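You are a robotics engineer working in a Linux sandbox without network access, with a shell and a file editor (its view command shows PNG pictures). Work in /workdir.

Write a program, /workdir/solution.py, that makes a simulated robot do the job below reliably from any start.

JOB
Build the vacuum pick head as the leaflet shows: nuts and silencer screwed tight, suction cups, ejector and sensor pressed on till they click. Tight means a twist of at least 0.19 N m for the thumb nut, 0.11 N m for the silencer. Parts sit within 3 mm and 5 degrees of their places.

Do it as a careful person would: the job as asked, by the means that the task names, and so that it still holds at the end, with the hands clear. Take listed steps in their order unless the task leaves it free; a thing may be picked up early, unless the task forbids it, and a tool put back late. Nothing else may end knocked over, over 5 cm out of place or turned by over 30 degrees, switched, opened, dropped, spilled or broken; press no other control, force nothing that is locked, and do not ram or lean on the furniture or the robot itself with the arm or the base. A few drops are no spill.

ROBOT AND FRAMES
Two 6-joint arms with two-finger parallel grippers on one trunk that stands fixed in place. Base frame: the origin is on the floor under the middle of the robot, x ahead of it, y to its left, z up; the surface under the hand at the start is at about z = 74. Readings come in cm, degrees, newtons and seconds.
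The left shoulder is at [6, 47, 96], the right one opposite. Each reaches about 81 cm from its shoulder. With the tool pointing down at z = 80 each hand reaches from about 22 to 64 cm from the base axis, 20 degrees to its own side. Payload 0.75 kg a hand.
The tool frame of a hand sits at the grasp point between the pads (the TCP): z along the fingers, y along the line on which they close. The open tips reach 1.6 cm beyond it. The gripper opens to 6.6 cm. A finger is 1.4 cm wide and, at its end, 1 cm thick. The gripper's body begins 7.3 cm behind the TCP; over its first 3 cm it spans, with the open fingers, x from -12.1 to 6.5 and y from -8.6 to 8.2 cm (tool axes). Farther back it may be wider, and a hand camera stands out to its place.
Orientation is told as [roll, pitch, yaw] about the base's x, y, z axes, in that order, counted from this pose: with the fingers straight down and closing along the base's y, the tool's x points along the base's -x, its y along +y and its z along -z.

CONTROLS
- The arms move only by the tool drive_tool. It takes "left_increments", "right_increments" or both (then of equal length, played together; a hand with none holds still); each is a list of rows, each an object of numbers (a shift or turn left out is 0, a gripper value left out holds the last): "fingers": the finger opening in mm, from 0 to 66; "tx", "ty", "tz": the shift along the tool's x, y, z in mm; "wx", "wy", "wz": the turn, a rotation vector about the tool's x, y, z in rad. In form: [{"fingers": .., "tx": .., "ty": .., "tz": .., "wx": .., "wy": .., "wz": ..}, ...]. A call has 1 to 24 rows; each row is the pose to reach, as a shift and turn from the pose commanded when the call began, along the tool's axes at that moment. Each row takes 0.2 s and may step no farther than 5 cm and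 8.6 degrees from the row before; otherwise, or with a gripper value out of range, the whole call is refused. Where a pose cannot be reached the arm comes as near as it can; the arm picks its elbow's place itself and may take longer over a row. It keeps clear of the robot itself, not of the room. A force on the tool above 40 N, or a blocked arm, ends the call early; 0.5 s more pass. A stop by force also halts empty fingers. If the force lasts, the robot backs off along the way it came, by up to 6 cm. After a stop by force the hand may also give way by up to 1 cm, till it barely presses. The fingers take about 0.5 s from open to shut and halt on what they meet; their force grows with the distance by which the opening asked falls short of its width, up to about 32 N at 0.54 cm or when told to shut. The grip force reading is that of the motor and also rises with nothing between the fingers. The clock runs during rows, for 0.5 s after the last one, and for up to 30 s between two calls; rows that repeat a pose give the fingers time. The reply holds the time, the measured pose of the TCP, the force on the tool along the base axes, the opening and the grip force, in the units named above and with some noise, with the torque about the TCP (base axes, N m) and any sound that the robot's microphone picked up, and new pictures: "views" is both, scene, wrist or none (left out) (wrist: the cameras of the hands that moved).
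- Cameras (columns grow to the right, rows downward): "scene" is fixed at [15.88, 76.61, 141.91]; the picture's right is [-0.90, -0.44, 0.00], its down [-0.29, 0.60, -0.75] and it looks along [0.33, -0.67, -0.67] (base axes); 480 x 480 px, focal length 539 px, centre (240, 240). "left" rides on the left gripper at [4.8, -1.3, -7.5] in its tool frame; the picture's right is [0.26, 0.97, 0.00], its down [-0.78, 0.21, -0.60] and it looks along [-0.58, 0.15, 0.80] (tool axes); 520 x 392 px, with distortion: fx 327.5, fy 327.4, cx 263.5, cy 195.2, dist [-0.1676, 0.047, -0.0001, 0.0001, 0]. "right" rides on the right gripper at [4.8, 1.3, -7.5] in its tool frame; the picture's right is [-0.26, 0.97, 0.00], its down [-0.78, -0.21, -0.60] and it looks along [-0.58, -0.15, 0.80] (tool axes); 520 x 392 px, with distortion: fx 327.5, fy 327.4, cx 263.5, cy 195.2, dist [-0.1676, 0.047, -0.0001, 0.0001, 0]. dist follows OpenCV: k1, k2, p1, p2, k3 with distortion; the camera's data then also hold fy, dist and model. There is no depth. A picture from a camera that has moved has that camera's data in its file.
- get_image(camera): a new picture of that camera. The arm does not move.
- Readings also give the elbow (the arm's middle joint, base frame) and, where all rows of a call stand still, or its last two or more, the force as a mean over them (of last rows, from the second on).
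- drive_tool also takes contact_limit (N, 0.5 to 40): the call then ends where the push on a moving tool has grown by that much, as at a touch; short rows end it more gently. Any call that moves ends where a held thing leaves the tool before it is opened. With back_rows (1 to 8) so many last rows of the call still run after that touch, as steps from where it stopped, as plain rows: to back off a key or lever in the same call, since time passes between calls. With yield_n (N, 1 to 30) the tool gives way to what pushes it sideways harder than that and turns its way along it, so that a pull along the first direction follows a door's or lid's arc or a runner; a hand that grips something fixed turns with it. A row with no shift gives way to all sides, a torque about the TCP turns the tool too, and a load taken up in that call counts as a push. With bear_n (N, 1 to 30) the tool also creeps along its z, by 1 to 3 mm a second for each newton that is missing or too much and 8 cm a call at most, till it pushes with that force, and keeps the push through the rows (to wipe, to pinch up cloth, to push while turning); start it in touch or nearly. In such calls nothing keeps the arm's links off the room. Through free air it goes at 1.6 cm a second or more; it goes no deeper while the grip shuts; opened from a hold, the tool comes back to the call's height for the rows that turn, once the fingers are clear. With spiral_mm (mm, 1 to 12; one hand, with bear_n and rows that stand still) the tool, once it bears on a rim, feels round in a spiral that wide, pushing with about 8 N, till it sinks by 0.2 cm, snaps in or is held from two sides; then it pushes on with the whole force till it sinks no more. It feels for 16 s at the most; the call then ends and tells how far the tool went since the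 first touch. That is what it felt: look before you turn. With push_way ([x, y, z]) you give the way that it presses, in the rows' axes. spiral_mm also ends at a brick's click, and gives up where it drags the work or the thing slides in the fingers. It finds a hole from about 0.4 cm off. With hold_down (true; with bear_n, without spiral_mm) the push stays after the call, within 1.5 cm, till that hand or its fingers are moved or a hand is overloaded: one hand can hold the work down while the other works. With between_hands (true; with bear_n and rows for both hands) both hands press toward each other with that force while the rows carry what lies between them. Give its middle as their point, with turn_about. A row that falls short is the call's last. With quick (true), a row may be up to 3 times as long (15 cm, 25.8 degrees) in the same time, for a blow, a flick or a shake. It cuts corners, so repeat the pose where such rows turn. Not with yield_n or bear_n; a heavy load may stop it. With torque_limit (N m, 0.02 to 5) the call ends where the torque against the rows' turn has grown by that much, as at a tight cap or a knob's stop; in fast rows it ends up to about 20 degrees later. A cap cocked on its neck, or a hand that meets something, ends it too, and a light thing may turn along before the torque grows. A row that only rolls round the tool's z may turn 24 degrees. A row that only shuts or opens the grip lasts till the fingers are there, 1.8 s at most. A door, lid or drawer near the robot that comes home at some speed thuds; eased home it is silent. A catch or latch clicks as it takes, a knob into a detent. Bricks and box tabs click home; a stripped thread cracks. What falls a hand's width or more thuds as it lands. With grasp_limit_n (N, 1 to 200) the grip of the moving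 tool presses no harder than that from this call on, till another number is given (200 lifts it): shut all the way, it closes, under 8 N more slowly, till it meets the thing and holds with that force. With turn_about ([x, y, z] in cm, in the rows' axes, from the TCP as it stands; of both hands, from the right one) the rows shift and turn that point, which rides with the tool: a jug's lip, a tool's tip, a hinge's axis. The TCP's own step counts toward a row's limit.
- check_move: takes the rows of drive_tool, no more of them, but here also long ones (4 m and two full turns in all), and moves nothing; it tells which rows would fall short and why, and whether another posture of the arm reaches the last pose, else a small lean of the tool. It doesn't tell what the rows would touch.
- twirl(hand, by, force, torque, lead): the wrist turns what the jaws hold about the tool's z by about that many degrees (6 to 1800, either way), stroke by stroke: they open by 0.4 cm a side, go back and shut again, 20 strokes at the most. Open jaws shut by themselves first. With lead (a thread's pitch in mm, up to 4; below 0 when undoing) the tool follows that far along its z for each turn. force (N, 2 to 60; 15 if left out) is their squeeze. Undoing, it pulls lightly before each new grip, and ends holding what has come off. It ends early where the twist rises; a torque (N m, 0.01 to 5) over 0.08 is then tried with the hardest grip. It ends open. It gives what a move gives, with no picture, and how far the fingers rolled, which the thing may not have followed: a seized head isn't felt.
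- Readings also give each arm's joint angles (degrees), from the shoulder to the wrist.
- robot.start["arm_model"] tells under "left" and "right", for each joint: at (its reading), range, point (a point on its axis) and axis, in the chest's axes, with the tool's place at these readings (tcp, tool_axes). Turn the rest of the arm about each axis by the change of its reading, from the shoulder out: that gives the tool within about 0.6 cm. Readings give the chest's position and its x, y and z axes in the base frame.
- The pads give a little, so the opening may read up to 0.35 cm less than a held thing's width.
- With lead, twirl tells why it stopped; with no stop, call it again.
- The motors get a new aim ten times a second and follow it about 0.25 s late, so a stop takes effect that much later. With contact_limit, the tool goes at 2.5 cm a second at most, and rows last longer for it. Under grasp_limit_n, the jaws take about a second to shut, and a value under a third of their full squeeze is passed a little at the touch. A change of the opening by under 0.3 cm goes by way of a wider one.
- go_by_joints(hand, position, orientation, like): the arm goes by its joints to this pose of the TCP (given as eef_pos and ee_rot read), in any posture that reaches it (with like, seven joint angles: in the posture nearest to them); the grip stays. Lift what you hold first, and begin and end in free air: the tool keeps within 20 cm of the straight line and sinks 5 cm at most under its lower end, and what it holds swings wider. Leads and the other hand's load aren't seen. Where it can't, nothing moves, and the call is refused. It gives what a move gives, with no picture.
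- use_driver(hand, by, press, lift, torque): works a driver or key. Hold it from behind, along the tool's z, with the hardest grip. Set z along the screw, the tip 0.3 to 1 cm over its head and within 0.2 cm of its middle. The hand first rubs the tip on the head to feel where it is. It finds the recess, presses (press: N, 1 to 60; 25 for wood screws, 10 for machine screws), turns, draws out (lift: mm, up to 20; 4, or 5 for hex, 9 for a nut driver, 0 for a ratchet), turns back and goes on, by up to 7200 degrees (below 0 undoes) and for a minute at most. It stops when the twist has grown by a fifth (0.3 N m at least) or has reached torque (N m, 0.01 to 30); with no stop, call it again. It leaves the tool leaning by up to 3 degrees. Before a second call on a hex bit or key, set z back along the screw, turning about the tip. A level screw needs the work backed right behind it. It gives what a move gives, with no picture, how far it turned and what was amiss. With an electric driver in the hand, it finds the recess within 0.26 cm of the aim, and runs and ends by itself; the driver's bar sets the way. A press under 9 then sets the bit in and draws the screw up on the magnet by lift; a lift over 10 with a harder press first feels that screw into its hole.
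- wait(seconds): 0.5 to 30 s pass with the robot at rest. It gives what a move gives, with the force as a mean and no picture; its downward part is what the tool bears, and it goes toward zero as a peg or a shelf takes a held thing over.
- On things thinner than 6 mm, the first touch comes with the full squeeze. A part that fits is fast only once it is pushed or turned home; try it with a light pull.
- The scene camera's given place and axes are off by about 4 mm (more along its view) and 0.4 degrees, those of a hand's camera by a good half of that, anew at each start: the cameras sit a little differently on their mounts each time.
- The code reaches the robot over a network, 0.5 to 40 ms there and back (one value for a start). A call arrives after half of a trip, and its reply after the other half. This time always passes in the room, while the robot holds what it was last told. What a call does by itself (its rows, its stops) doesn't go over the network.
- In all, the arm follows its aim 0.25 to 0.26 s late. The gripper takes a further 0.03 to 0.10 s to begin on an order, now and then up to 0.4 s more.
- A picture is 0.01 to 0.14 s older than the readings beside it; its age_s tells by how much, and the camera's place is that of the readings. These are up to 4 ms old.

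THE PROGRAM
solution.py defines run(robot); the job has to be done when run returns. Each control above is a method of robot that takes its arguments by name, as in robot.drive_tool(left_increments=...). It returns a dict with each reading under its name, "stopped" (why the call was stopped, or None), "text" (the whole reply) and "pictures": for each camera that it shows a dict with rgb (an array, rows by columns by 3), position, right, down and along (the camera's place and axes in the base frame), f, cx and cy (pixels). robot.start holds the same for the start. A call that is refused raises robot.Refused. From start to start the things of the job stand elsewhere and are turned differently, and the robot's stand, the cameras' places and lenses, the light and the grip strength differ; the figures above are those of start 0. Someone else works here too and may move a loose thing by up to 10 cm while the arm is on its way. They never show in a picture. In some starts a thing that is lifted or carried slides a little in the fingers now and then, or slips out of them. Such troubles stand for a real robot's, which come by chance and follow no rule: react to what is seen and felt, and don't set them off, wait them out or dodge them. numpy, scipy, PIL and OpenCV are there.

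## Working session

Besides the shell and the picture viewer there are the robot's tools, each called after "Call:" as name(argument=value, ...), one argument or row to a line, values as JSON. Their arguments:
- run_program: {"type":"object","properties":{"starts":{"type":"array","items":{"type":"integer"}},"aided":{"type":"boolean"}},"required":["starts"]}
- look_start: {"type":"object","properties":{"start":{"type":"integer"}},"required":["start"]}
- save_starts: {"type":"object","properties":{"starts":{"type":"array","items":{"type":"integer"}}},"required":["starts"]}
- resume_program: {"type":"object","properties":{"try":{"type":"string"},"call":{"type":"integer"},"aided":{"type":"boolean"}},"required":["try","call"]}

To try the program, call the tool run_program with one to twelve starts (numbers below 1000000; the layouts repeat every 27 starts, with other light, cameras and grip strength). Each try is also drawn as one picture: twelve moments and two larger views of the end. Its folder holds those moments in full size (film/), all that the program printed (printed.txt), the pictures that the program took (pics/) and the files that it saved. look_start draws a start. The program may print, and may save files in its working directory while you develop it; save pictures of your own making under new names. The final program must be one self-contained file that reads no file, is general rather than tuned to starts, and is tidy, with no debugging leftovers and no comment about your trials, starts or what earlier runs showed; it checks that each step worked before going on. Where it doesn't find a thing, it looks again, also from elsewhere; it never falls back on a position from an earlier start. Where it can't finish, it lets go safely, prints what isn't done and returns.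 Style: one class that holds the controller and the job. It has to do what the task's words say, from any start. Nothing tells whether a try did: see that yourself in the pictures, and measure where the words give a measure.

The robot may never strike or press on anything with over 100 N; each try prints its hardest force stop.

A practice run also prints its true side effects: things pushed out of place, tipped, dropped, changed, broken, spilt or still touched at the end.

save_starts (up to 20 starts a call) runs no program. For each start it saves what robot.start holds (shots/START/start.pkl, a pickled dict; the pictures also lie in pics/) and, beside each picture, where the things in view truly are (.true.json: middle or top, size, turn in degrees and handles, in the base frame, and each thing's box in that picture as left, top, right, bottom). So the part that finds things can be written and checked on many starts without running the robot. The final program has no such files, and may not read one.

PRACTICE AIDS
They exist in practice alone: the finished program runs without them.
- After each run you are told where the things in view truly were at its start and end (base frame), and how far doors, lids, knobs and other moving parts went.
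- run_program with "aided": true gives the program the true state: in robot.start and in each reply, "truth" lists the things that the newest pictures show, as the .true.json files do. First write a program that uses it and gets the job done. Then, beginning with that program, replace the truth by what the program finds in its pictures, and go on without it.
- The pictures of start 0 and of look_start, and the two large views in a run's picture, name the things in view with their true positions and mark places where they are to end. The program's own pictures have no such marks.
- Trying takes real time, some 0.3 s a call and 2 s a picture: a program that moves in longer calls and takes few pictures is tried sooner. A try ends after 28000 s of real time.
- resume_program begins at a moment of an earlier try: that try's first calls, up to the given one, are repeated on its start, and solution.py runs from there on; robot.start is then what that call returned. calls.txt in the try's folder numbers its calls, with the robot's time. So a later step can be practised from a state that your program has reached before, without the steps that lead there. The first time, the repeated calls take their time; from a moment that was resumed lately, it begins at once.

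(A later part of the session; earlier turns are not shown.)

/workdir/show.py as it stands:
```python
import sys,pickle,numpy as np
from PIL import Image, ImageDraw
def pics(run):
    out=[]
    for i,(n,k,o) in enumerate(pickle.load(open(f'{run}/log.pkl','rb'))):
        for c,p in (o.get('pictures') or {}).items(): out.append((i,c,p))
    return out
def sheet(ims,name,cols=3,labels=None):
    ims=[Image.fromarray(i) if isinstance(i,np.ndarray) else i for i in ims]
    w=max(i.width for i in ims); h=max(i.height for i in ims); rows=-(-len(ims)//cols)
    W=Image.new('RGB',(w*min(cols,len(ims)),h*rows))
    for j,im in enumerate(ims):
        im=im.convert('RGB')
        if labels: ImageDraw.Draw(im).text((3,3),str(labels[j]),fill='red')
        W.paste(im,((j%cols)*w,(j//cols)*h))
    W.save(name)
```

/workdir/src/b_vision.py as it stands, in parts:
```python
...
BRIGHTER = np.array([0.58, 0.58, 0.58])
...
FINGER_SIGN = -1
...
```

View /workdir/tmp/a.png

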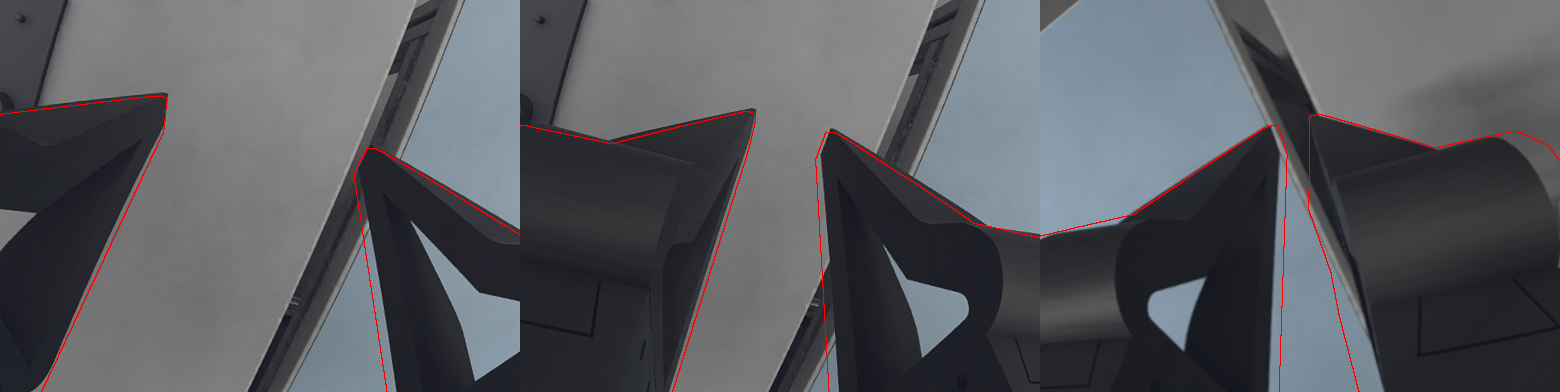

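```bash
cd /workdir && ls && wc -l src/*.py && cat build.sh
```

```text
__pycache__
an1.py
an2.py
build.sh
exp.py
geo.py
m_body.py
m_fing.py
meas.py
off.py
pics
runs
shots
show.py
solution.py
src
start0
t1.py
tmp
track.py
  144 src/a_base.py
  278 src/b_vision.py
  366 src/d_ctrl.py
   25 src/x_cal.py
   34 src/z_dev.py
  847 total
#!/bin/bash
# build.sh parts...   -> solution.py
cd /workdir; out=solution.py; : > $out; for p in "$@"; do cat src/$p.py >> $out; done; python3 -m py_compile $out && wc -l $out
```

```bash
cd /workdir && cat src/a_base.py src/b_vision.py
```

```text
"""Builds the vacuum pick head with two soft arms, guided by their wrist cameras.

Lengths are in cm and angles in radians. Poses are 4 x 4 matrices in the base frame; small
motions are 6-vectors (turn, shift).
"""
from dataclasses import dataclass, field
from functools import lru_cache

import cv2
import numpy as np
from scipy.spatial.transform import Rotation

DEG = np.pi / 180
HANDS = ("left", "right")
SIDE = {"left": 1, "right": -1}
TABLE = 74.0
UP = np.array([0.0, 0.0, 1.0])
TOOL_DOWN = np.diag([-1.0, 1.0, -1.0, 1.0])


# ---------------------------------------------------------------------------- rigid motions

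def shift(x=0.0, y=0.0, z=0.0):
    pose = np.eye(4)
    pose[:3, 3] = x, y, z
    return pose


def turn(x=0.0, y=0.0, z=0.0):
    """The pose that turns by the rotation vector (x, y, z)."""
    pose = np.eye(4)
    pose[:3, :3] = cv2.Rodrigues(np.array([x, y, z], float))[0]
    return pose


def motion(vector):
    pose = turn(*vector[:3])
    pose[:3, 3] = vector[3:]
    return pose


def vector_of(pose):
    return np.r_[Rotation.from_matrix(pose[:3, :3]).as_rotvec(), pose[:3, 3]]


def inverse(pose):
    result = np.eye(4)
    result[:3, :3] = pose[:3, :3].T
    result[:3, 3] = -pose[:3, :3].T @ pose[:3, 3]
    return result


def carry(pose, points):
    return np.asarray(points, float) @ pose[:3, :3].T + pose[:3, 3]


def adjoint(pose):
    """Maps a small motion in the axes of the pose to the same motion in its parent's axes."""
    result = np.zeros((6, 6))
    result[:3, :3] = result[3:, 3:] = pose[:3, :3]
    result[3:, :3] = np.cross(pose[:3, 3], pose[:3, :3].T).T
    return result


def norm(vectors):
    return np.linalg.norm(vectors, axis=-1)


def unit(vectors):
    vectors = np.asarray(vectors, float)
    return vectors / np.maximum(norm(vectors), 1e-12)[..., None]


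def wrap(angle):
    return (angle + np.pi) % (2 * np.pi) - np.pi


def bearing(vector):
    return np.arctan2(vector[1], vector[0])


def angle_between(a, b):
    return np.arccos(np.clip(np.dot(unit(a), unit(b)), -1, 1))


def swing(a, b):
    """The least turn that takes the direction a to the direction b."""
    return turn(*unit(np.cross(a, b)) * angle_between(a, b))


def flat_pose(x, y, yaw, z=TABLE):
    return shift(x, y, z) @ turn(z=yaw)


def firmness(turns, shifts):
    """The information matrix of a pose known to these standard deviations."""
    return np.diag(1 / np.r_[np.broadcast_to(turns, 3), np.broadcast_to(shifts, 3)] ** 2)


# ---------------------------------------------------------------------------- arm kinematics

UPPER_ARM, FOREARM, HAND_LENGTH, ELBOW_BEND = 30.59, 30.0, 19.98, 11.31 * DEG
FLANGE = turn(y=-np.pi / 2) @ TOOL_DOWN
JOINT_LOW = np.array([-130, -60, 8, -125, 14, -165]) * DEG
JOINT_HIGH = np.array([130, 68.5, 150, 125, 122, 165]) * DEG


def arm_chain(shoulder, joints):
    """The tool's pose, and each joint's small motion per radian as a column, in base axes."""
    base = shift(*shoulder) @ turn(z=joints[0])
    elbow = base @ turn(y=joints[1] + ELBOW_BEND) @ shift(z=UPPER_ARM)
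    wrist = elbow @ turn(y=joints[2] - ELBOW_BEND - np.pi / 2) @ shift(FOREARM) @ turn(joints[3])
    hand = wrist @ turn(y=joints[4]) @ turn(joints[5])
    links = ((base, 2), (base, 1), (elbow, 1), (wrist, 0), (wrist, 1), (hand, 0))
    axes = np.array([link[:3, column] for link, column in links])
    points = np.array([link[:3, 3] for link, _ in links])
    return hand @ shift(HAND_LENGTH) @ FLANGE, np.c_[axes, np.cross(points, axes)].T


def arm_joints(shoulder, tools):
    """The joints, elbow up and wrist bent down, for one or many tool poses; NaN out of reach."""
    x, y, z = np.moveaxis(tools[..., :3, 3] - HAND_LENGTH * tools[..., :3, 2] - shoulder, -1, 0)
    azimuth, radius = np.arctan2(y, x), np.hypot(x, y)
    span = np.hypot(radius, z)
    cosine = (UPPER_ARM ** 2 + span ** 2 - FOREARM ** 2) / (2 * UPPER_ARM * span)
    upper = np.arctan2(z, radius) + np.arccos(np.where(cosine < 1, cosine, np.nan))
    lower = np.arctan2(z - UPPER_ARM * np.sin(upper), radius - UPPER_ARM * np.cos(upper))
    ahead = np.stack([np.cos(azimuth) * np.cos(lower), np.sin(azimuth) * np.cos(lower),
                      np.sin(lower)], -1)
    across = np.stack([-np.sin(azimuth), np.cos(azimuth), 0 * azimuth], -1)
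    hand = np.stack([ahead, across, np.cross(ahead, across)], -2) @ tools[..., :3, :3]
    hand = hand @ FLANGE[:3, :3].T
    return np.stack([azimuth, np.pi / 2 - upper - ELBOW_BEND, upper + ELBOW_BEND - lower,
                     np.arctan2(hand[..., 1, 0], -hand[..., 2, 0]),
                     np.arccos(np.clip(hand[..., 0, 0], -1, 1)),
                     np.arctan2(hand[..., 0, 1], hand[..., 0, 2])], -1)


def joint_lead(joints, rising):
    """How far a joint's command must lead it, against friction and sag, to keep it moving."""
    radius = UPPER_ARM * np.sin(joints[1] + ELBOW_BEND) + FOREARM * np.sin(joints[1] + joints[2])
    return DEG * np.where(rising, [0.14, -0.2, 0.1, 0.15, 0.2, 0.2],
                          [-0.14, -1.0 - 0.032 * radius, -0.6, -0.15, -0.4, -0.2])


# ---------------------------------------------------------------------------- pictures

BRIGHTER = np.array([0.58, 0.58, 0.58])
BLUER = np.array([-0.8, 0.0, 0.6])
ANY_STEP = np.zeros(3)


@dataclass
class Shot:
    """A picture with the table's grey scaled to 1, and the state of the arm that took it."""
    rgb: np.ndarray
    lens: tuple
    camera: np.ndarray
    hidden: np.ndarray
    hand: str = None
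    joints: np.ndarray = None
    reading: np.ndarray = None
    gap: float = 0.0


@dataclass
class Fit:
    """A model's pose in a camera's axes, what the edges tell of it, and how many of them match."""
    pose: np.ndarray
    information: np.ndarray
    share: float = 0.0
    count: int = 0


def project(lens, points):
    """Pixels of points given in the camera's axes; far off the picture for those out of view."""
    fx, fy, cx, cy, k1, k2 = lens
    plane = points[..., :2] / np.maximum(points[..., 2:], 0.2)
    square = np.minimum((plane ** 2).sum(-1, keepdims=True), 2.0)
    return plane * (1 + k1 * square + k2 * square ** 2) * (fx, fy) + (cx, cy)


def sight_lines(lens, pixels):
    fx, fy, cx, cy, k1, k2 = lens
    plane = bent = (np.asarray(pixels, float) - (cx, cy)) / (fx, fy)
    for _ in range(10):
        square = (plane ** 2).sum(-1, keepdims=True)
        plane = bent / (1 + k1 * square + k2 * square ** 2)
    return np.concatenate([plane, np.ones_like(plane[..., :1])], -1)


def pixels_of(shot, points):
    return project(shot.lens, carry(inverse(shot.camera), points))


def on_level(shot, pixels, z):
    """Where the lines of sight through these pixels meet the level z."""
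    lines = sight_lines(shot.lens, pixels) @ shot.camera[:3, :3].T
    eye = shot.camera[:3, 3]
    return eye + lines * (z - eye[2]) / np.minimum(lines[..., 2:], -1e-3)


def sample(image, pixels, outside=0.0):
    """The image's values at an (n, m, 2) array of pixels."""
    return cv2.remap(image, pixels.astype(np.float32), None, cv2.INTER_LINEAR,
                     borderMode=cv2.BORDER_CONSTANT, borderValue=(outside,) * 3)


def paint_hull(mask, pixels, value=1):
    corners = np.clip(pixels * 8, -2e4, 2e4).astype(np.int32)
    cv2.fillConvexPoly(mask, cv2.convexHull(corners), value, shift=3)


def grown(mask, pixels):
    return cv2.dilate(mask, np.ones((2 * pixels + 1,) * 2, np.uint8))


def top_view(shot, low, high, z, step):
    """The picture redrawn as a map of the level z, indexed [x, y], and where it is known."""
    x, y = np.meshgrid(np.arange(low[0], high[0], step), np.arange(low[1], high[1], step),
                       indexing="ij")
    pixels = pixels_of(shot, np.stack([x, y, np.full_like(x, z)], -1))
    return sample(shot.rgb, pixels), sample(shot.hidden, pixels, 1) == 0


def blueness(rgb):
    return (rgb[..., 2] - rgb[..., 0]) / (rgb.sum(-1) + 0.3)


def trace_edges(shot, hidden, seen, tangents, steps, reach):
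    """Looks for the picture's edge across each model edge, within reach pixels.

    Going to the left of its tangent, as seen by the camera, an edge must show the given step in
    colour. Returns the pixels found, the normals, which were in view and which were found.
    """
    pixels = project(shot.lens, seen)
    along = unit(project(shot.lens, seen + 0.01 * tangents) - pixels)
    normals = np.c_[along[:, 1], -along[:, 0]]
    pitch = max(0.5, reach / 12)
    offsets = np.arange(-round(reach / pitch) - 3, round(reach / pitch) + 4) * pitch
    track = pixels[:, None] + offsets[:, None] * normals[:, None]
    colours = sum(sample(shot.rgb, track + side * along[:, None]) for side in (-1, 0, 1)) / 3
    covered = sample(hidden, track, 1) > 0
    change = colours[:, 4:] - colours[:, :-4]
    strength = norm(change)
    wrong = np.einsum("nsc,nc->ns", change, steps) < 0.15 * strength * norm(steps)[:, None]
    middle = strength[:, 1:-1]
    peak = (middle >= strength[:, :-2]) & (middle > strength[:, 2:]) & (middle > 0.035)
    peak &= ~(wrong[:, 1:-1] | covered[:, 1:-5] | covered[:, 5:-1])
    merit = peak * np.sqrt(middle) * np.exp(-0.7 * (offsets[3:-3] / reach) ** 2)
    best, rows = merit.argmax(1), np.arange(len(seen))
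    before, at, after = (strength[rows, best + i] for i in range(3))
    fine = 0.5 * (before - after) / np.minimum(before - 2 * at + after, -1e-9)
    found = pixels + (offsets[best + 3] + pitch * fine)[:, None] * normals
    centre = len(offsets) // 2
    in_view = ~covered[:, centre - 2:centre + 3].any(1) & (seen[:, 2] > 1)
    return found, normals, in_view, in_view & peak[rows, best]


def fit_model(shot, edges_of, guess, prior, reaches, hidden=None, anchor=None):
    """Moves a model, posed in the camera's axes, till its edges lie on those of the picture.

    edges_of(eye) gives the points, tangents and colour steps of the edges seen from a place in
    the model's axes; prior is the information that ties the pose to the anchor.
    """
    hidden = shot.hidden if hidden is None else hidden
    anchor = guess if anchor is None else anchor
    fit = Fit(guess, np.zeros((6, 6)))
    for reach in reaches:
        points, tangents, steps = edges_of(inverse(fit.pose)[:3, 3])
        if len(points) < 8:
            return Fit(guess, np.zeros((6, 6)))
        found, normals, in_view, good = trace_edges(
            shot, hidden, carry(fit.pose, points), tangents @ fit.pose[:3, :3].T, steps, reach)
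        if good.sum() < 8:
            return Fit(guess, np.zeros((6, 6)))
        points, found, normals = points[good], found[good], normals[good]
        scale = max(0.4, reach / 4)
        for _ in range(4):
            seen = carry(fit.pose, points)
            pixels = project(shot.lens, seen)
            misses = ((found - pixels) * normals).sum(1)
            nudged = project(shot.lens, seen + 1e-3 * fit.pose[:3, :3].T[:, None])
            slopes = ((nudged - pixels) * normals).sum(2).T / 1e-3
            slopes = np.c_[np.cross(points, slopes), slopes]
            weights = 1 / (scale ** 2 + misses ** 2)
            fit.information = slopes.T @ (slopes * weights[:, None])
            pull = slopes.T @ (weights * misses) - prior @ vector_of(inverse(anchor) @ fit.pose)
            fit.pose = fit.pose @ motion(np.linalg.solve(fit.information + prior, pull))
        fit.count = int((np.abs(misses) < 0.8).sum())
        fit.share = fit.count / in_view.sum()
    return fit


# ---------------------------------------------------------------------------- edge models

def line_edge(start, end, step, spacing=0.5):
    start, end = np.asarray(start, float), np.asarray(end, float)
    count = max(2, int(norm(end - start) / spacing))
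    points = start + (end - start) * (np.arange(count)[:, None] + 1) / (count + 1)
    return points, np.tile(unit(end - start), (count, 1)), np.tile(step, (count, 1))


def circle_edge(centre, radius, step, count=20):
    """A level circle; step is the change of colour into it, seen from above."""
    angles = np.arange(count) * 2 * np.pi / count
    spokes = np.c_[np.cos(angles), np.sin(angles), np.zeros(count)]
    return np.add(centre, radius * spokes), np.cross(UP, spokes), np.tile(step, (count, 1))


def rectangle_edges(low, high, z, step, spacing=0.5):
    corners = [(low[0], low[1], z), (high[0], low[1], z), (high[0], high[1], z),
               (low[0], high[1], z)]
    return [line_edge(corners[i - 1], corners[i], step, spacing) for i in range(4)]


def joined(edges):
    return tuple(np.concatenate(column) for column in zip(*edges))


def behind_box(eye, points, box):
    """Which points the box hides from the eye."""
    rays = eye - points + 1e-9
    a, b = (np.add(box[0], 0.04) - points) / rays, (np.add(box[1], -0.04) - points) / rays
    leave = np.maximum(a, b).min(1)
    return (np.minimum(a, b).max(1) < leave) & (leave > 0)


def box_corners(box):
    return np.array([(x, y, z) for x in (box[0][0], box[1][0]) for y in (box[0][1], box[1][1])
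                     for z in (box[0][2], box[1][2])])


# ---------------------------------------------------------------------------- the gripper

FINGER_OUTLINE = (((1.539, 1.779, -2.0), (0.812, 0.213, 1.627)),
                  ((0.526, -0.007, 1.627), (-0.158, -0.013, 1.62)),
                  ((-0.158, -0.013, 1.62), (-2.206, 0.559, -4.0)))
FINGER_BLADE = np.array([(0.82, 0, 1.63), (0.82, 0.21, 1.63), (-0.16, 0, 1.63),
                         (-0.16, 0.2, 1.63), (1.95, 2.65, -4.0), (2.2, 0.2, -4.3),
                         (-3.2, 0.8, -6.7), (-3.2, 2.6, -6.7), (1.0, 2.6, -6.7)])
FINGER_KNUCKLE = np.array([(1.65 + 1.15 * np.cos(a), y, -4.9 + 1.15 * np.sin(a))
                           for a in np.arange(12) * np.pi / 6 for y in (0.45, 2.7)]
                          + [(x, y, -7.0) for x in (0.0, 2.2) for y in (0.6, 2.7)])


def on_finger(points, gap, side):
    return np.add(points, (0, gap / 2, 0)) * (1, side, 1)


def finger_edges(gap):
    return joined([line_edge(*on_finger(ends, gap, side)[::side], BRIGHTER * FINGER_SIGN, 0.2)
                   for side in (1, -1) for ends in FINGER_OUTLINE])

FINGER_SIGN = -1
def finger_mask(lens, shape, mount, gap, margin):
    mask = np.zeros(shape, np.uint8)
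    for side in (1, -1):
        for piece in (FINGER_BLADE, FINGER_KNUCKLE):
            corners = carry(inverse(mount), on_finger(piece, gap, side))
            between = np.linspace(corners[:, None], corners[None], 5).reshape(-1, 3)
            paint_hull(mask, project(lens, between))
    return grown(mask, margin)


# ---------------------------------------------------------------------------- the body

PLATE = ((-14.5, -5.65, 0.0), (14.5, 5.65, 0.6))
BAR = ((-14.0, -4.6, 0.6), (14.0, -1.0, 2.6))
BLOCK = ((-7.5, 1.6, 0.6), (7.5, 5.0, 2.45))
BAR_Y, BLOCK_Y, WASHER_TOP, STUD_TOP = -2.8, 3.3, 2.93, 4.8
PORT_XS, STUD_XS = (-7.5, -2.5, 2.5, 7.5), (-12.4, 12.4)
EJECTOR_X, SENSOR_X = -5.5, 5.5


@lru_cache
def body_edge_sets():
    """The edges along the top and the foot of bar and block, and those of the holes."""
    tops = (rectangle_edges(*BAR, BAR[1][2], BLUER)
            + rectangle_edges(*BLOCK, BLOCK[1][2], -BRIGHTER))
    feet = (rectangle_edges(*BAR, BAR[0][2], BLUER)
            + rectangle_edges(*BLOCK, BLOCK[0][2], -BRIGHTER))
    holes = [circle_edge((x, BAR_Y, BAR[1][2]), 0.63, -BRIGHTER) for x in PORT_XS]
    holes += [circle_edge((x, BAR_Y, WASHER_TOP), 0.8, ANY_STEP) for x in STUD_XS]
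    holes += [circle_edge((x, BLOCK_Y, BLOCK[1][2]), radius, -BRIGHTER)
              for x, radius in ((EJECTOR_X, 0.65), (0.0, 0.515))]
    return joined(tops), joined(feet), joined(holes)


def body_edges(eye, details=True):
    """The body's outline as seen from the eye; with details also its inner edges and holes."""
    tops, feet, holes = body_edge_sets()
    facing = (np.cross(tops[1], UP) * (eye - tops[0])).sum(1) > 0
    sets = [[column[~facing] for column in tops], [column[facing] for column in feet]]
    if details:
        sets += [holes, (tops[0][facing], tops[1][facing], 0 * tops[2][facing])]
    points, tangents, steps = joined(sets)
    seen = ~behind_box(eye, points, BAR) & ~behind_box(eye, points, BLOCK)
    return points[seen], tangents[seen], steps[seen]


def search_body(shot, centre, radius, yaws):
    """The flat pose near centre that best explains the blue and the black, and its merit."""
    step, half = 0.4, 16.0
    low = np.asarray(centre[:2]) - radius - half
    rgb, known = top_view(shot, low, low + 2 * (radius + half), TABLE + 2.3, step)
    blue = blueness(rgb) > 0.15
    dark = ~blue & (rgb.mean(2) < 0.62)
    maps = np.dstack([(2.0 * blue - 1) * known, (2.0 * dark - 1) * known]).astype(np.float32)
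    grid = np.stack(np.meshgrid(*[np.arange(-half, half + step / 2, step)] * 2, indexing="ij"), -1)
    best = (-np.inf, None)
    for yaw in yaws:
        x, y = np.moveaxis(grid @ turn(z=yaw)[:2, :2], -1, 0)
        bar = np.maximum(np.abs(x) - BAR[1][0], np.abs(y - BAR_Y) - 1.8)
        block = (np.abs(x) < BLOCK[1][0]) & (np.abs(y - BLOCK_Y) < 1.7)
        pattern = np.dstack([(bar < 0) - 0.3 * ((bar > 0.8) & (bar < 2.0)), 0.4 * block])
        merits = cv2.matchTemplate(maps, pattern.astype(np.float32), cv2.TM_CCORR) * step ** 2
        i, j = np.unravel_index(merits.argmax(), merits.shape)
        if merits[i, j] > best[0]:
            best = merits[i, j], flat_pose(*(low + half + step * np.array([i, j])), yaw)
    return best[1], best[0] / 145
```

```bash
cd /workdir && cat src/d_ctrl.py src/x_cal.py src/z_dev.py off.py
```

```text
# ---------------------------------------------------------------------------- controller and job

class Unfinished(Exception):
    """The job cannot go on."""


class Setback(Exception):
    """One attempt at a step has failed; the step may be tried again."""


class PickHeadBuilder:
    """Calibrates both arms on the body, finds the parts and mounts them in the leaflet's order."""

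    def __init__(self, robot):
        self.robot = robot
        self.state = dict(robot.start)
        self.random = np.random.default_rng(0)
        self.shoulder = {hand: np.add(robot.start["chest position"],
                                      robot.start["arm_model"][hand]["point"][1])
                         for hand in HANDS}
        self.aim = {hand: self.reading(hand) for hand in HANDS}
        self.stated_mount = {
            hand: inverse(self.reading(hand)) @ self.stated_camera(robot.start["pictures"][hand])
            for hand in HANDS}
        self.mount = dict(self.stated_mount)
        self.offsets = {hand: np.zeros(6) for hand in HANDS}
        self.grey = {name: self.table_grey(picture["rgb"])
                     for name, picture in robot.start["pictures"].items()}
        self.body = None
        self.init_job()

    # ------------------------------------------------------------------------ readings

    def call(self, control, **arguments):
        reply = getattr(self.robot, control)(**arguments)
        self.state.update(reply)
        for hand in HANDS:
            if "commanded pose is now the measured one" in (reply["stopped"] or ""):
                self.aim[hand] = self.reading(hand)
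        return reply

    def reading(self, hand):
        """The tool's pose as the motors tell it."""
        pose = shift(*self.state[hand + "_eef_pos"])
        pose[:3, :3] = Rotation.from_euler("xyz", self.state[hand + "_ee_rot"], True).as_matrix()
        return pose @ TOOL_DOWN

    def joints(self, hand):
        angles = np.delete(self.state[hand + "_joint angles"], 2) * DEG
        angles[[0, 3, 5]] *= -SIDE[hand]
        return angles

    def gap(self, hand):
        return self.state[hand + "_finger_gap"]

    def corrected(self, hand, joints, reading):
        """The true pose of the tool for this reading."""
        true, read = (arm_chain(self.shoulder[hand], joints + extra)[0]
                      for extra in (self.offsets[hand], 0))
        return true @ inverse(read) @ reading

    def tool(self, hand):
        return self.corrected(hand, self.joints(hand), self.reading(hand))

    def joints_for(self, hand, tools):
        """What the joints read when the tool truly has this pose, or these poses."""
        return arm_joints(self.shoulder[hand], tools) - self.offsets[hand]

    def reaches(self, hand, tools):
        joints = self.joints_for(hand, tools)
        return ((joints > JOINT_LOW) & (joints < JOINT_HIGH)).all(-1)

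    # ------------------------------------------------------------------------ pictures

    @staticmethod
    def stated_camera(picture):
        pose = shift(*picture["position"])
        axes = np.array([picture[axis] for axis in ("right", "down", "along")]).T
        pose[:3, :3] = Rotation.from_matrix(axes).as_matrix()
        return pose

    @staticmethod
    def table_grey(rgb):
        """The commonest colour among a picture's brighter pixels."""
        colours = rgb[::4, ::4].reshape(-1, 3).astype(float)
        colours = colours[colours.mean(1) > 0.55 * np.percentile(colours.mean(1), 90)]
        grey = np.median(colours, 0)
        for width in (40, 25, 15, 15):
            weights = np.exp(-(norm(colours - grey) / width) ** 2) + 1e-12
            grey = weights @ colours / weights.sum()
        return grey

    def shot_from(self, name, picture):
        rgb = (picture["rgb"] / self.grey[name]).astype(np.float32)
        lens = (picture["f"], picture.get("fy", picture["f"]), picture["cx"], picture["cy"],
                *picture.get("dist", (0, 0))[:2])
        if name not in HANDS:
            return Shot(rgb, lens, self.stated_camera(picture), np.zeros(rgb.shape[:2], np.uint8))
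        hidden = finger_mask(lens, rgb.shape[:2], self.mount[name], self.gap(name), 2)
        return Shot(rgb, lens, self.tool(name) @ self.mount[name], hidden, name,
                    self.joints(name), self.reading(name), self.gap(name))

    def look(self, name):
        return self.shot_from(name, self.call("get_image", camera=name)["pictures"][name])

    # ------------------------------------------------------------------------ motion

    def drive(self, hand, aims, fingers=None, **options):
        """Commands these poses, one a row; returns the reply of the last call."""
        while True:
            rows = []
            for aim in aims[:20]:
                step = vector_of(inverse(self.aim[hand]) @ aim) * (1, 1, 1, 10, 10, 10)
                rows.append(dict(zip(("wx", "wy", "wz", "tx", "ty", "tz"), map(float, step))))
                if fingers is not None:
                    rows[-1]["fingers"] = float(np.clip(10 * fingers, 0, 66))
            before, self.aim[hand], aims = self.aim[hand], aims[:20][-1], aims[20:]
            try:
                reply = self.call("drive_tool", **{hand + "_increments": rows}, **options)
            except self.robot.Refused as refusal:
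                self.aim[hand] = before
                raise Setback(f"a move was refused: {refusal}") from refusal
            if reply["stopped"] or not aims:
                return reply

    def follow(self, hand, path, pace=4.0, rest=1, **options):
        """Leads the joints along a path of readings, at pace cm a row, allowing for friction."""
        shoulder = self.shoulder[hand]
        place, aim = self.joints(hand), arm_joints(shoulder, self.aim[hand])
        stations = [aim]
        for goal in path:
            moving = np.abs(goal - place) > 0.15 * DEG
            aim = goal + np.where(moving, joint_lead(goal, goal > place), aim - place)
            place = goal
            stations.append(aim)
        return self.drive(hand, self.rows_along(hand, stations, pace, rest), **options)

    def rows_along(self, hand, stations, pace, rest):
        """Poses along a path of joint commands, no farther apart than a row may step."""
        dense = np.concatenate([np.linspace(a, b, 2 + int(np.abs(b - a).max() / (1.0 * DEG)))[1:]
                                for a, b in zip(stations, stations[1:])])
        poses = [self.aim[hand]] + [arm_chain(self.shoulder[hand], joints)[0] for joints in dense]
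        rows = [poses[0]]
        for pose, following in zip(poses[1:], poses[2:]):
            step = inverse(rows[-1]) @ following
            if norm(step[:3, 3]) > pace or np.trace(step) < 2 + 2 * np.cos(8.3 * DEG):
                rows.append(pose)
        return rows[1:] + [poses[-1]] * (1 + rest)

    def slide(self, hand, tool, pace=2.0, **options):
        """Moves the tool straight to a nearby pose."""
        start = self.tool(hand)
        whole = vector_of(inverse(start) @ tool)
        count = 1 + int(max(norm(whole[3:]) / 1.5, norm(whole[:3]) / (6 * DEG)))
        path = self.joints_for(hand, np.array([start @ motion(whole * (i + 1) / count)
                                               for i in range(count)]))
        if np.isnan(path).any():
            raise Setback("a pose is out of reach")
        return self.follow(hand, path, pace, **options)

    def settle(self, hand, tool, across=0.04, upright=0.1, tilt=0.7 * DEG, tries=8):
        """Trims the joints' commands till the tool truly rests at the pose."""
        shoulder = self.shoulder[hand]
        goal = self.joints_for(hand, tool)
        if np.isnan(goal).any():
            raise Setback("a pose is out of reach")
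        for attempt in range(tries + 1):
            now = self.tool(hand)
            miss = tool[:3, 3] - now[:3, 3]
            if (norm(miss[:2]) < across and abs(miss[2]) < upright
                    and norm(vector_of(inverse(now) @ tool)[:3]) < tilt):
                return True
            if attempt == tries:
                return False
            place = self.joints_for(hand, now)
            lead = arm_joints(shoulder, self.aim[hand]) - place
            change = goal - place
            small = np.abs(change) < DEG * np.array([0.02, 0.04, 0.04, 0.06, 0.06, 0.15])
            needed = joint_lead(place, change > 0)
            lead = np.where(small | ((lead - needed) * change > 0), lead, needed)
            command = place + lead + np.where(small, 0, change)
            stations = [arm_joints(shoulder, self.aim[hand]), command]
            if self.drive(hand, self.rows_along(hand, stations, 2.0, 1))["stopped"]:
                return False

    def stance(self, hand, tool):
        """A tool pose as azimuth, radius and height about the shoulder, lean and spin."""
        offset = tool[:3, 3] - self.shoulder[hand]
        azimuth = bearing(offset)
        local = turn(z=-azimuth) @ tool
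        lean = swing(-UP, local[:3, 2])
        spin = bearing((TOOL_DOWN @ lean.T @ local)[:3, 0])
        return np.r_[azimuth, norm(offset[:2]), tool[2, 3], vector_of(lean)[:2], spin]

    def tool_at(self, hand, stance):
        azimuth, radius, z, lean_x, lean_y, spin = stance
        return (flat_pose(*self.shoulder[hand][:2], azimuth, z) @ shift(radius)
                @ turn(lean_x, lean_y) @ TOOL_DOWN @ turn(z=spin))

    def travel(self, hand, tool, **options):
        """Moves the tool to a pose, rising on the way as far as is needed to clear everything."""
        start, end = self.stance(hand, self.tool(hand)), self.stance(hand, tool)
        for floor in TABLE + np.array([0.0, 10, 13, 16, 20, 25]):
            corners = [start, start.copy(), end.copy(), end]
            corners[1][2], corners[2][2] = max(start[2], floor), max(end[2], floor)
            stances = np.concatenate([
                np.linspace(a, b, 2 + int(np.abs((b - a) * (25, .5, .5, 10, 10, 10)).max()))[1:]
                for a, b in zip(corners, corners[1:]) if np.any(a != b)] or [[end]])
            tools = np.array([self.tool_at(hand, stance) for stance in stances])
            if self.way_is_clear(hand, tools):
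                break
        path = self.joints_for(hand, tools)
        path = path[~np.isnan(path).any(1)]
        reply = self.follow(hand, path, **options)
        if reply["stopped"]:
            raise Setback("the arm was stopped on its way: " + reply["stopped"])
        return reply

    def park(self, hand):
        """Takes a hand out of the other one's way, over its own side of the table."""
        rest = self.tool_at(hand, (0.0, 24.0, TABLE + 26, 0.0, 0.0, 0.0))
        if norm(self.tool(hand)[:3, 3] - rest[:3, 3]) > 3:
            self.travel(hand, rest)

    # ------------------------------------------------------------------------ calibration

    def calibration_slopes(self, hand, joints, body):
        """How the body's pose, as seen, changes with joint offsets, camera mount and body."""
        tool, screws = arm_chain(self.shoulder[hand], joints + self.offsets[hand])
        slopes = np.zeros((6, 27))
        first = 12 * HANDS.index(hand)
        slopes[:, first:first + 6] = -adjoint(inverse(body)) @ screws
        slopes[:, first + 6:first + 12] = -adjoint(inverse(body) @ tool @ self.mount[hand])
        slopes[2:5, 24:] = np.eye(3)
        return slopes

    def solve_calibration(self, views, finger_fits):
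        """Fits joint offsets, camera mounts and the body's place to all views of the body.

        Returns the covariance of the result and each view's misfit.
        """
        joint_prior = np.diag(1 / (np.array([1.5, 1.0, 1.5, 3.0, 3.0, 3.0]) * DEG) ** 2)
        mount_prior = firmness(0.25 * DEG, (0.15, 0.15, 0.35))
        for _ in range(8):
            information, pull, misfits = np.zeros((27, 27)), np.zeros(27), []
            information[24:, 24:] = np.diag([10, 0.05, 0.05])
            for first, hand in zip((0, 12), HANDS):
                arm, mount = slice(first, first + 6), slice(first + 6, first + 12)
                information[arm, arm] += joint_prior
                pull[arm] -= joint_prior @ self.offsets[hand]
                ties = [(self.stated_mount[hand], mount_prior)] + finger_fits[hand]
                for target, weight in ties:
                    information[mount, mount] += weight
                    pull[mount] += weight @ vector_of(inverse(self.mount[hand]) @ target)
            for shot, fit, weight in views:
                camera = self.corrected(shot.hand, shot.joints, shot.reading) @ self.mount[shot.hand]
                miss = vector_of(inverse(self.body) @ camera @ fit.pose)
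                slopes = self.calibration_slopes(shot.hand, shot.joints, self.body)
                misfits.append(np.sqrt(miss @ weight @ miss / 6))
                weight = weight / (1 + (misfits[-1] / 3) ** 2)
                information += slopes.T @ weight @ slopes
                pull += slopes.T @ weight @ miss
            change = np.linalg.solve(information, pull)
            for first, hand in zip((0, 12), HANDS):
                self.offsets[hand] = self.offsets[hand] + change[first:first + 6]
                self.mount[hand] = self.mount[hand] @ motion(change[first + 6:first + 12])
            self.body = self.body @ motion(np.r_[0, 0, change[24:], 0])
        return np.linalg.inv(information), np.array(misfits)

    def fit_fingers(self, shot):
        """The camera's mount as the outline of the fingers shows it, and its information."""
        fit = fit_model(shot, lambda eye: finger_edges(shot.gap), inverse(self.mount[shot.hand]),
                        firmness(0.3 * DEG, 0.4), (14, 8, 4, 2, 2), np.zeros_like(shot.hidden))
        if fit.share < 0.6:
            return []
        mount = inverse(fit.pose)
        spread = np.linalg.inv(fit.information + firmness(5 * DEG, 5.0))
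        spread += np.linalg.inv(firmness(0.5 * DEG, 0.04))
        to_camera = adjoint(fit.pose)
        return [(mount, np.linalg.inv(to_camera @ spread @ to_camera.T))]

    def body_views(self, hand):
        """Tool poses in free air from which the camera has the body ahead of the fingertips."""
        centre, views = carry(self.body, (0, 0, 2)), []
        towards = bearing(centre - self.shoulder[hand])
        for _ in range(500):
            azimuth = towards + self.random.uniform(-50, 50) * DEG
            eye = carry(flat_pose(*self.shoulder[hand][:2], azimuth),
                        (self.random.uniform(18, 58), 0, self.random.uniform(19, 34)))
            ahead = unit(centre - eye)
            right = unit(np.cross(UP, ahead))
            camera = shift(*eye)
            camera[:3, :3] = np.c_[right, np.cross(ahead, right), ahead]
            camera = camera @ turn(z=self.random.uniform(-100, 100) * DEG) @ turn(-17 * DEG)
            if 21 < norm(centre - eye) < 44 and ahead[2] < -0.5:
                views.append(camera @ inverse(self.mount[hand]))
        views = np.array(views).reshape(-1, 4, 4)
        joints = self.joints_for(hand, views)
        easy = ((np.abs(joints[:, 3]) < 75 * DEG) & (np.abs(joints[:, 5]) < 130 * DEG)
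                & (joints[:, 4] > 25 * DEG) & (joints[:, 2] > 25 * DEG))
        return views[easy & self.reaches(hand, views) & self.in_free_air(views)]

    @staticmethod
    def in_free_air(tools):
        """Which tool poses keep the gripper above all that may stand on or behind the table."""
        corners = np.einsum("nij,kj->nki", tools, [(0, 0, 1.6, 1), (6.5, 0, -7.3, 1),
                                                   (-12, 0, -8, 1), (0, 8.5, -7.3, 1),
                                                   (0, -8.5, -7.3, 1)])
        heights = corners[..., 2] - TABLE
        return ((heights > 11) & (corners[..., 0] < 52 + 0.6 * heights)).all(1)

    def find_body(self, shots):
        """A first, rough place of the body from pictures of the whole table."""
        found = [search_body(shot, (45, 0), 30, np.arange(0, 360, 6) * DEG) for shot in shots]
        body, merit = max(found, key=lambda pair: pair[1])
        return body if merit > 0.45 else None

    def measure_body(self, shot, spread):
        """The body's pose in this picture, whose camera is known only to the given spread."""
        yaw = bearing(self.body[:3, 0])
        rough, merit = search_body(shot, self.body[:3, 3], 12, yaw + np.arange(-12, 13, 3) * DEG)
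        if merit < 0.4:
            return None
        guess = inverse(shot.camera) @ rough
        prior = np.linalg.inv(spread + np.linalg.inv(firmness(1 * DEG, 1.0)))
        fit = fit_model(shot, lambda eye: body_edges(eye, False), guess, prior, (16, 10, 6, 4))
        fit = fit_model(shot, body_edges, fit.pose, firmness(10 * DEG, 5.0), (5, 3, 2, 2))
        return fit if fit.share > 0.6 and fit.count > 100 else None

    def calibrate(self):
        """Learns how far the joints' readings and the cameras' stated places are off."""
        views, finger_fits = [], {hand: [] for hand in HANDS}
        covariance, misfits = self.solve_calibration(views, finger_fits)
        for hand in sorted(HANDS, key=lambda name: -SIDE[name] * self.body[1, 3]):
            self.park(self.other(hand))
            candidates, good = list(self.body_views(hand)), 0
            for _ in range(min(16, len(candidates))):
                slopes = [self.calibration_slopes(hand, self.joints_for(hand, view), self.body)
                          for view in candidates]
                spreads = [slope @ covariance @ slope.T for slope in slopes]
                gains = [np.linalg.slogdet(np.eye(6) + firmness(0.15 * DEG, 0.06) @ spread)[1]
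                         - 0.04 * norm(view[:3, 3] - self.body[:3, 3])
                         for view, spread in zip(candidates, spreads)]
                choice = int(np.argmax(gains))
                self.travel(hand, candidates.pop(choice), fingers=6.6 if good < 5 else 4.0)
                shot = self.look(hand)
                finger_fits[hand] += self.fit_fingers(shot)
                fit = self.measure_body(shot, spreads[choice])
                if fit is not None:
                    to_body = adjoint(inverse(fit.pose))
                    spread = to_body @ np.linalg.inv(firmness(0.06 * DEG, 0.03)) @ to_body.T
                    spread += 2 * np.linalg.inv(fit.information + firmness(10 * DEG, 5.0))
                    views.append((shot, fit, np.linalg.inv(spread)))
                    good += 1
                covariance, misfits = self.solve_calibration(views, finger_fits)
                if good == 7:
                    break
        self.dbg = views, finger_fits, misfits, covariance
        return all(sum(misfit < 3 for (shot, *_), misfit in zip(views, misfits)
                       if shot.hand == hand) >= 5 for hand in HANDS)

    @staticmethod
    def other(hand):
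        return HANDS[1 - HANDS.index(hand)]

    def init_job(self): pass
    def way_is_clear(self, hand, tools): return tools[:, 2, 3].min() > 84

def run(robot):
    b = PickHeadBuilder(robot)
    shots = [b.shot_from(n, p) for n, p in robot.start["pictures"].items()]
    for h in HANDS: b.park(h)
    shots.append(b.look("scene"))
    b.body = b.find_body(shots); note("body", b.body[:2, 3], bearing(b.body[:3, 0]) / DEG, b.grey)
    ok = b.calibrate(); views, ff, mis, cov = b.dbg
    note("ok", ok, "body", b.body[:2, 3], bearing(b.body[:3, 0]) / DEG, [t for t in robot.start["truth"] if "body" in t["name"]])
    note("mis", mis, [(f.count, round(f.share, 2)) for s, f, w in views])
    sd = np.sqrt(np.diag(cov))
    for i, h in enumerate(HANDS):
        v = vector_of(inverse(b.stated_mount[h]) @ b.mount[h]); note(h, len(ff[h]), b.offsets[h] / DEG, v[:3] / DEG, v[3:], "sd", sd[12*i:12*i+9] / DEG, sd[12*i+9:12*i+12])
    dump("cal", (b.offsets, b.mount, b.body, b.grey))
    for h in HANDS:
        b.park(b.other(h)); s = SIDE[h]
        for x, y, z, yaw, tilt in ((22,48,104,0,-10),(22,28,104,0,-10),(22,8,104,0,-10),(40,6,99,-15,10),(48,20,99,0,10),(50,44,99,0,10)):
            b.travel(h, shift(x, s*y, z) @ turn(z=s*yaw*DEG) @ turn(y=-tilt*DEG) @ TOOL_DOWN, fingers=6.6); b.look(h)
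        for k in range(5):
            t = b.tool_at(h, (-s*b.random.uniform(0, 60)*DEG, b.random.uniform(35, 56), 90, 0, 0, b.random.uniform(-1, 1)))
            b.travel(h, t); t = shift(z=-4) @ t; b.slide(h, t)
            for d in ((0, 0, 0), (.1, 0, 0), (0, -.1, 0), (0, 0, -.5)):
                t = shift(*d) @ t; n0 = len(_LOG); e0 = t[:3, 3] - b.tool(h)[:3, 3]; r = b.settle(h, t); note("settle", h, e0, r, len(_LOG) - n0, t[:3, 3] - b.tool(h)[:3, 3])


# ============================================================================ development only
import pickle as _pk, time as _time, os as _os, traceback as _tb
cv2.setNumThreads(1)
_LOG = []
_TXT = open("notes.txt", "w")
np.set_printoptions(linewidth=200, suppress=True, precision=2)
def note(*a):
    print(f"[{len(_LOG)-1}]", *a, file=_TXT, flush=True)
class _Recorder:
    def __init__(s, robot):
        s._r = robot; s.start = robot.start; s.Refused = robot.Refused; s.keep("start", {}, robot.start); s.truth = robot.start.get("truth")
    def keep(s, n, k, o):
        o = dict(o); 
        if o.get("truth") is not None: s.truth = o["truth"]
        if o.get("pictures"):
            o["pictures"] = {c: {**p, "rgb": cv2.imencode(".png", p["rgb"], [cv2.IMWRITE_PNG_COMPRESSION, 1])[1]} for c, p in o["pictures"].items()}
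        _LOG.append(None)
        with open("log.pk", "ab") as f: _pk.dump((n, k, o), f)
    def __getattr__(s, n):
        def f(**k):
            o = getattr(s._r, n)(**k); s.keep(n, k, o)
            if o.get("stopped"): note("STOP", n, o["stopped"][:150])
            return o
        return f
def dump(name, x): _pk.dump(x, open(name + ".pkl", "wb"))
_run = run
def run(robot):
    t = _time.time(); c = _time.process_time()
    try: _run(_Recorder(robot))
    except Exception:
        note(_tb.format_exc()); print(_tb.format_exc()[-500:])
    note("real %.0f s, cpu %.0f s" % (_time.time() - t, _time.process_time() - c))
"""offline helpers: replay of logged runs"""
import os; os.environ['OMP_NUM_THREADS']='1'; os.environ['OPENBLAS_NUM_THREADS']='1'
import pickle, glob, sys, time, json
import numpy as np, cv2
from PIL import Image, ImageDraw
from show import sheet
np.set_printoptions(linewidth=200,suppress=True,precision=2)
def source(*parts): return ''.join(open(f'/workdir/src/{p}.py').read() for p in parts)
def load(run,pictures=True):
    out=[]
    with open(f'{run}/log.pk','rb') as f:
        while True:
            try: out.append(pickle.load(f))
            except (EOFError,pickle.UnpicklingError): break
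    return out
def dec(p): return {**p,'rgb':cv2.imdecode(p['rgb'],1)} if p['rgb'].ndim<3 else p
class Fake:
    class Refused(Exception): pass
    def __init__(s,start): s.start={**start,'pictures':{c:dec(p) for c,p in start['pictures'].items()}}
def view(shot,k=1,g=125): return cv2.resize(np.clip(shot.rgb*g,0,255).astype(np.uint8),None,fx=k,fy=k,interpolation=cv2.INTER_CUBIC)
def dots(im,uv,k=1,col=(255,0,0),r=0):
    for q in np.reshape(uv,(-1,2)):
        if np.all(np.abs(q)<3000): cv2.circle(im,tuple(np.round((q+.5)*k-.5).astype(int).tolist()),r,col,-1)
    return im
```

```bash
cd /workdir && python3 - <<'E'
import re
s=open('src/b_vision.py').read()
s=s.replace("BRIGHTER * FINGER_SIGN","-BRIGHTER").replace("\nFINGER_SIGN = -1\n","\n\n")
open('src/b_vision.py','w').write(s)
E
./build.sh a_base b_vision d_ctrl x_cal z_dev
```

```text
847 solution.py
```

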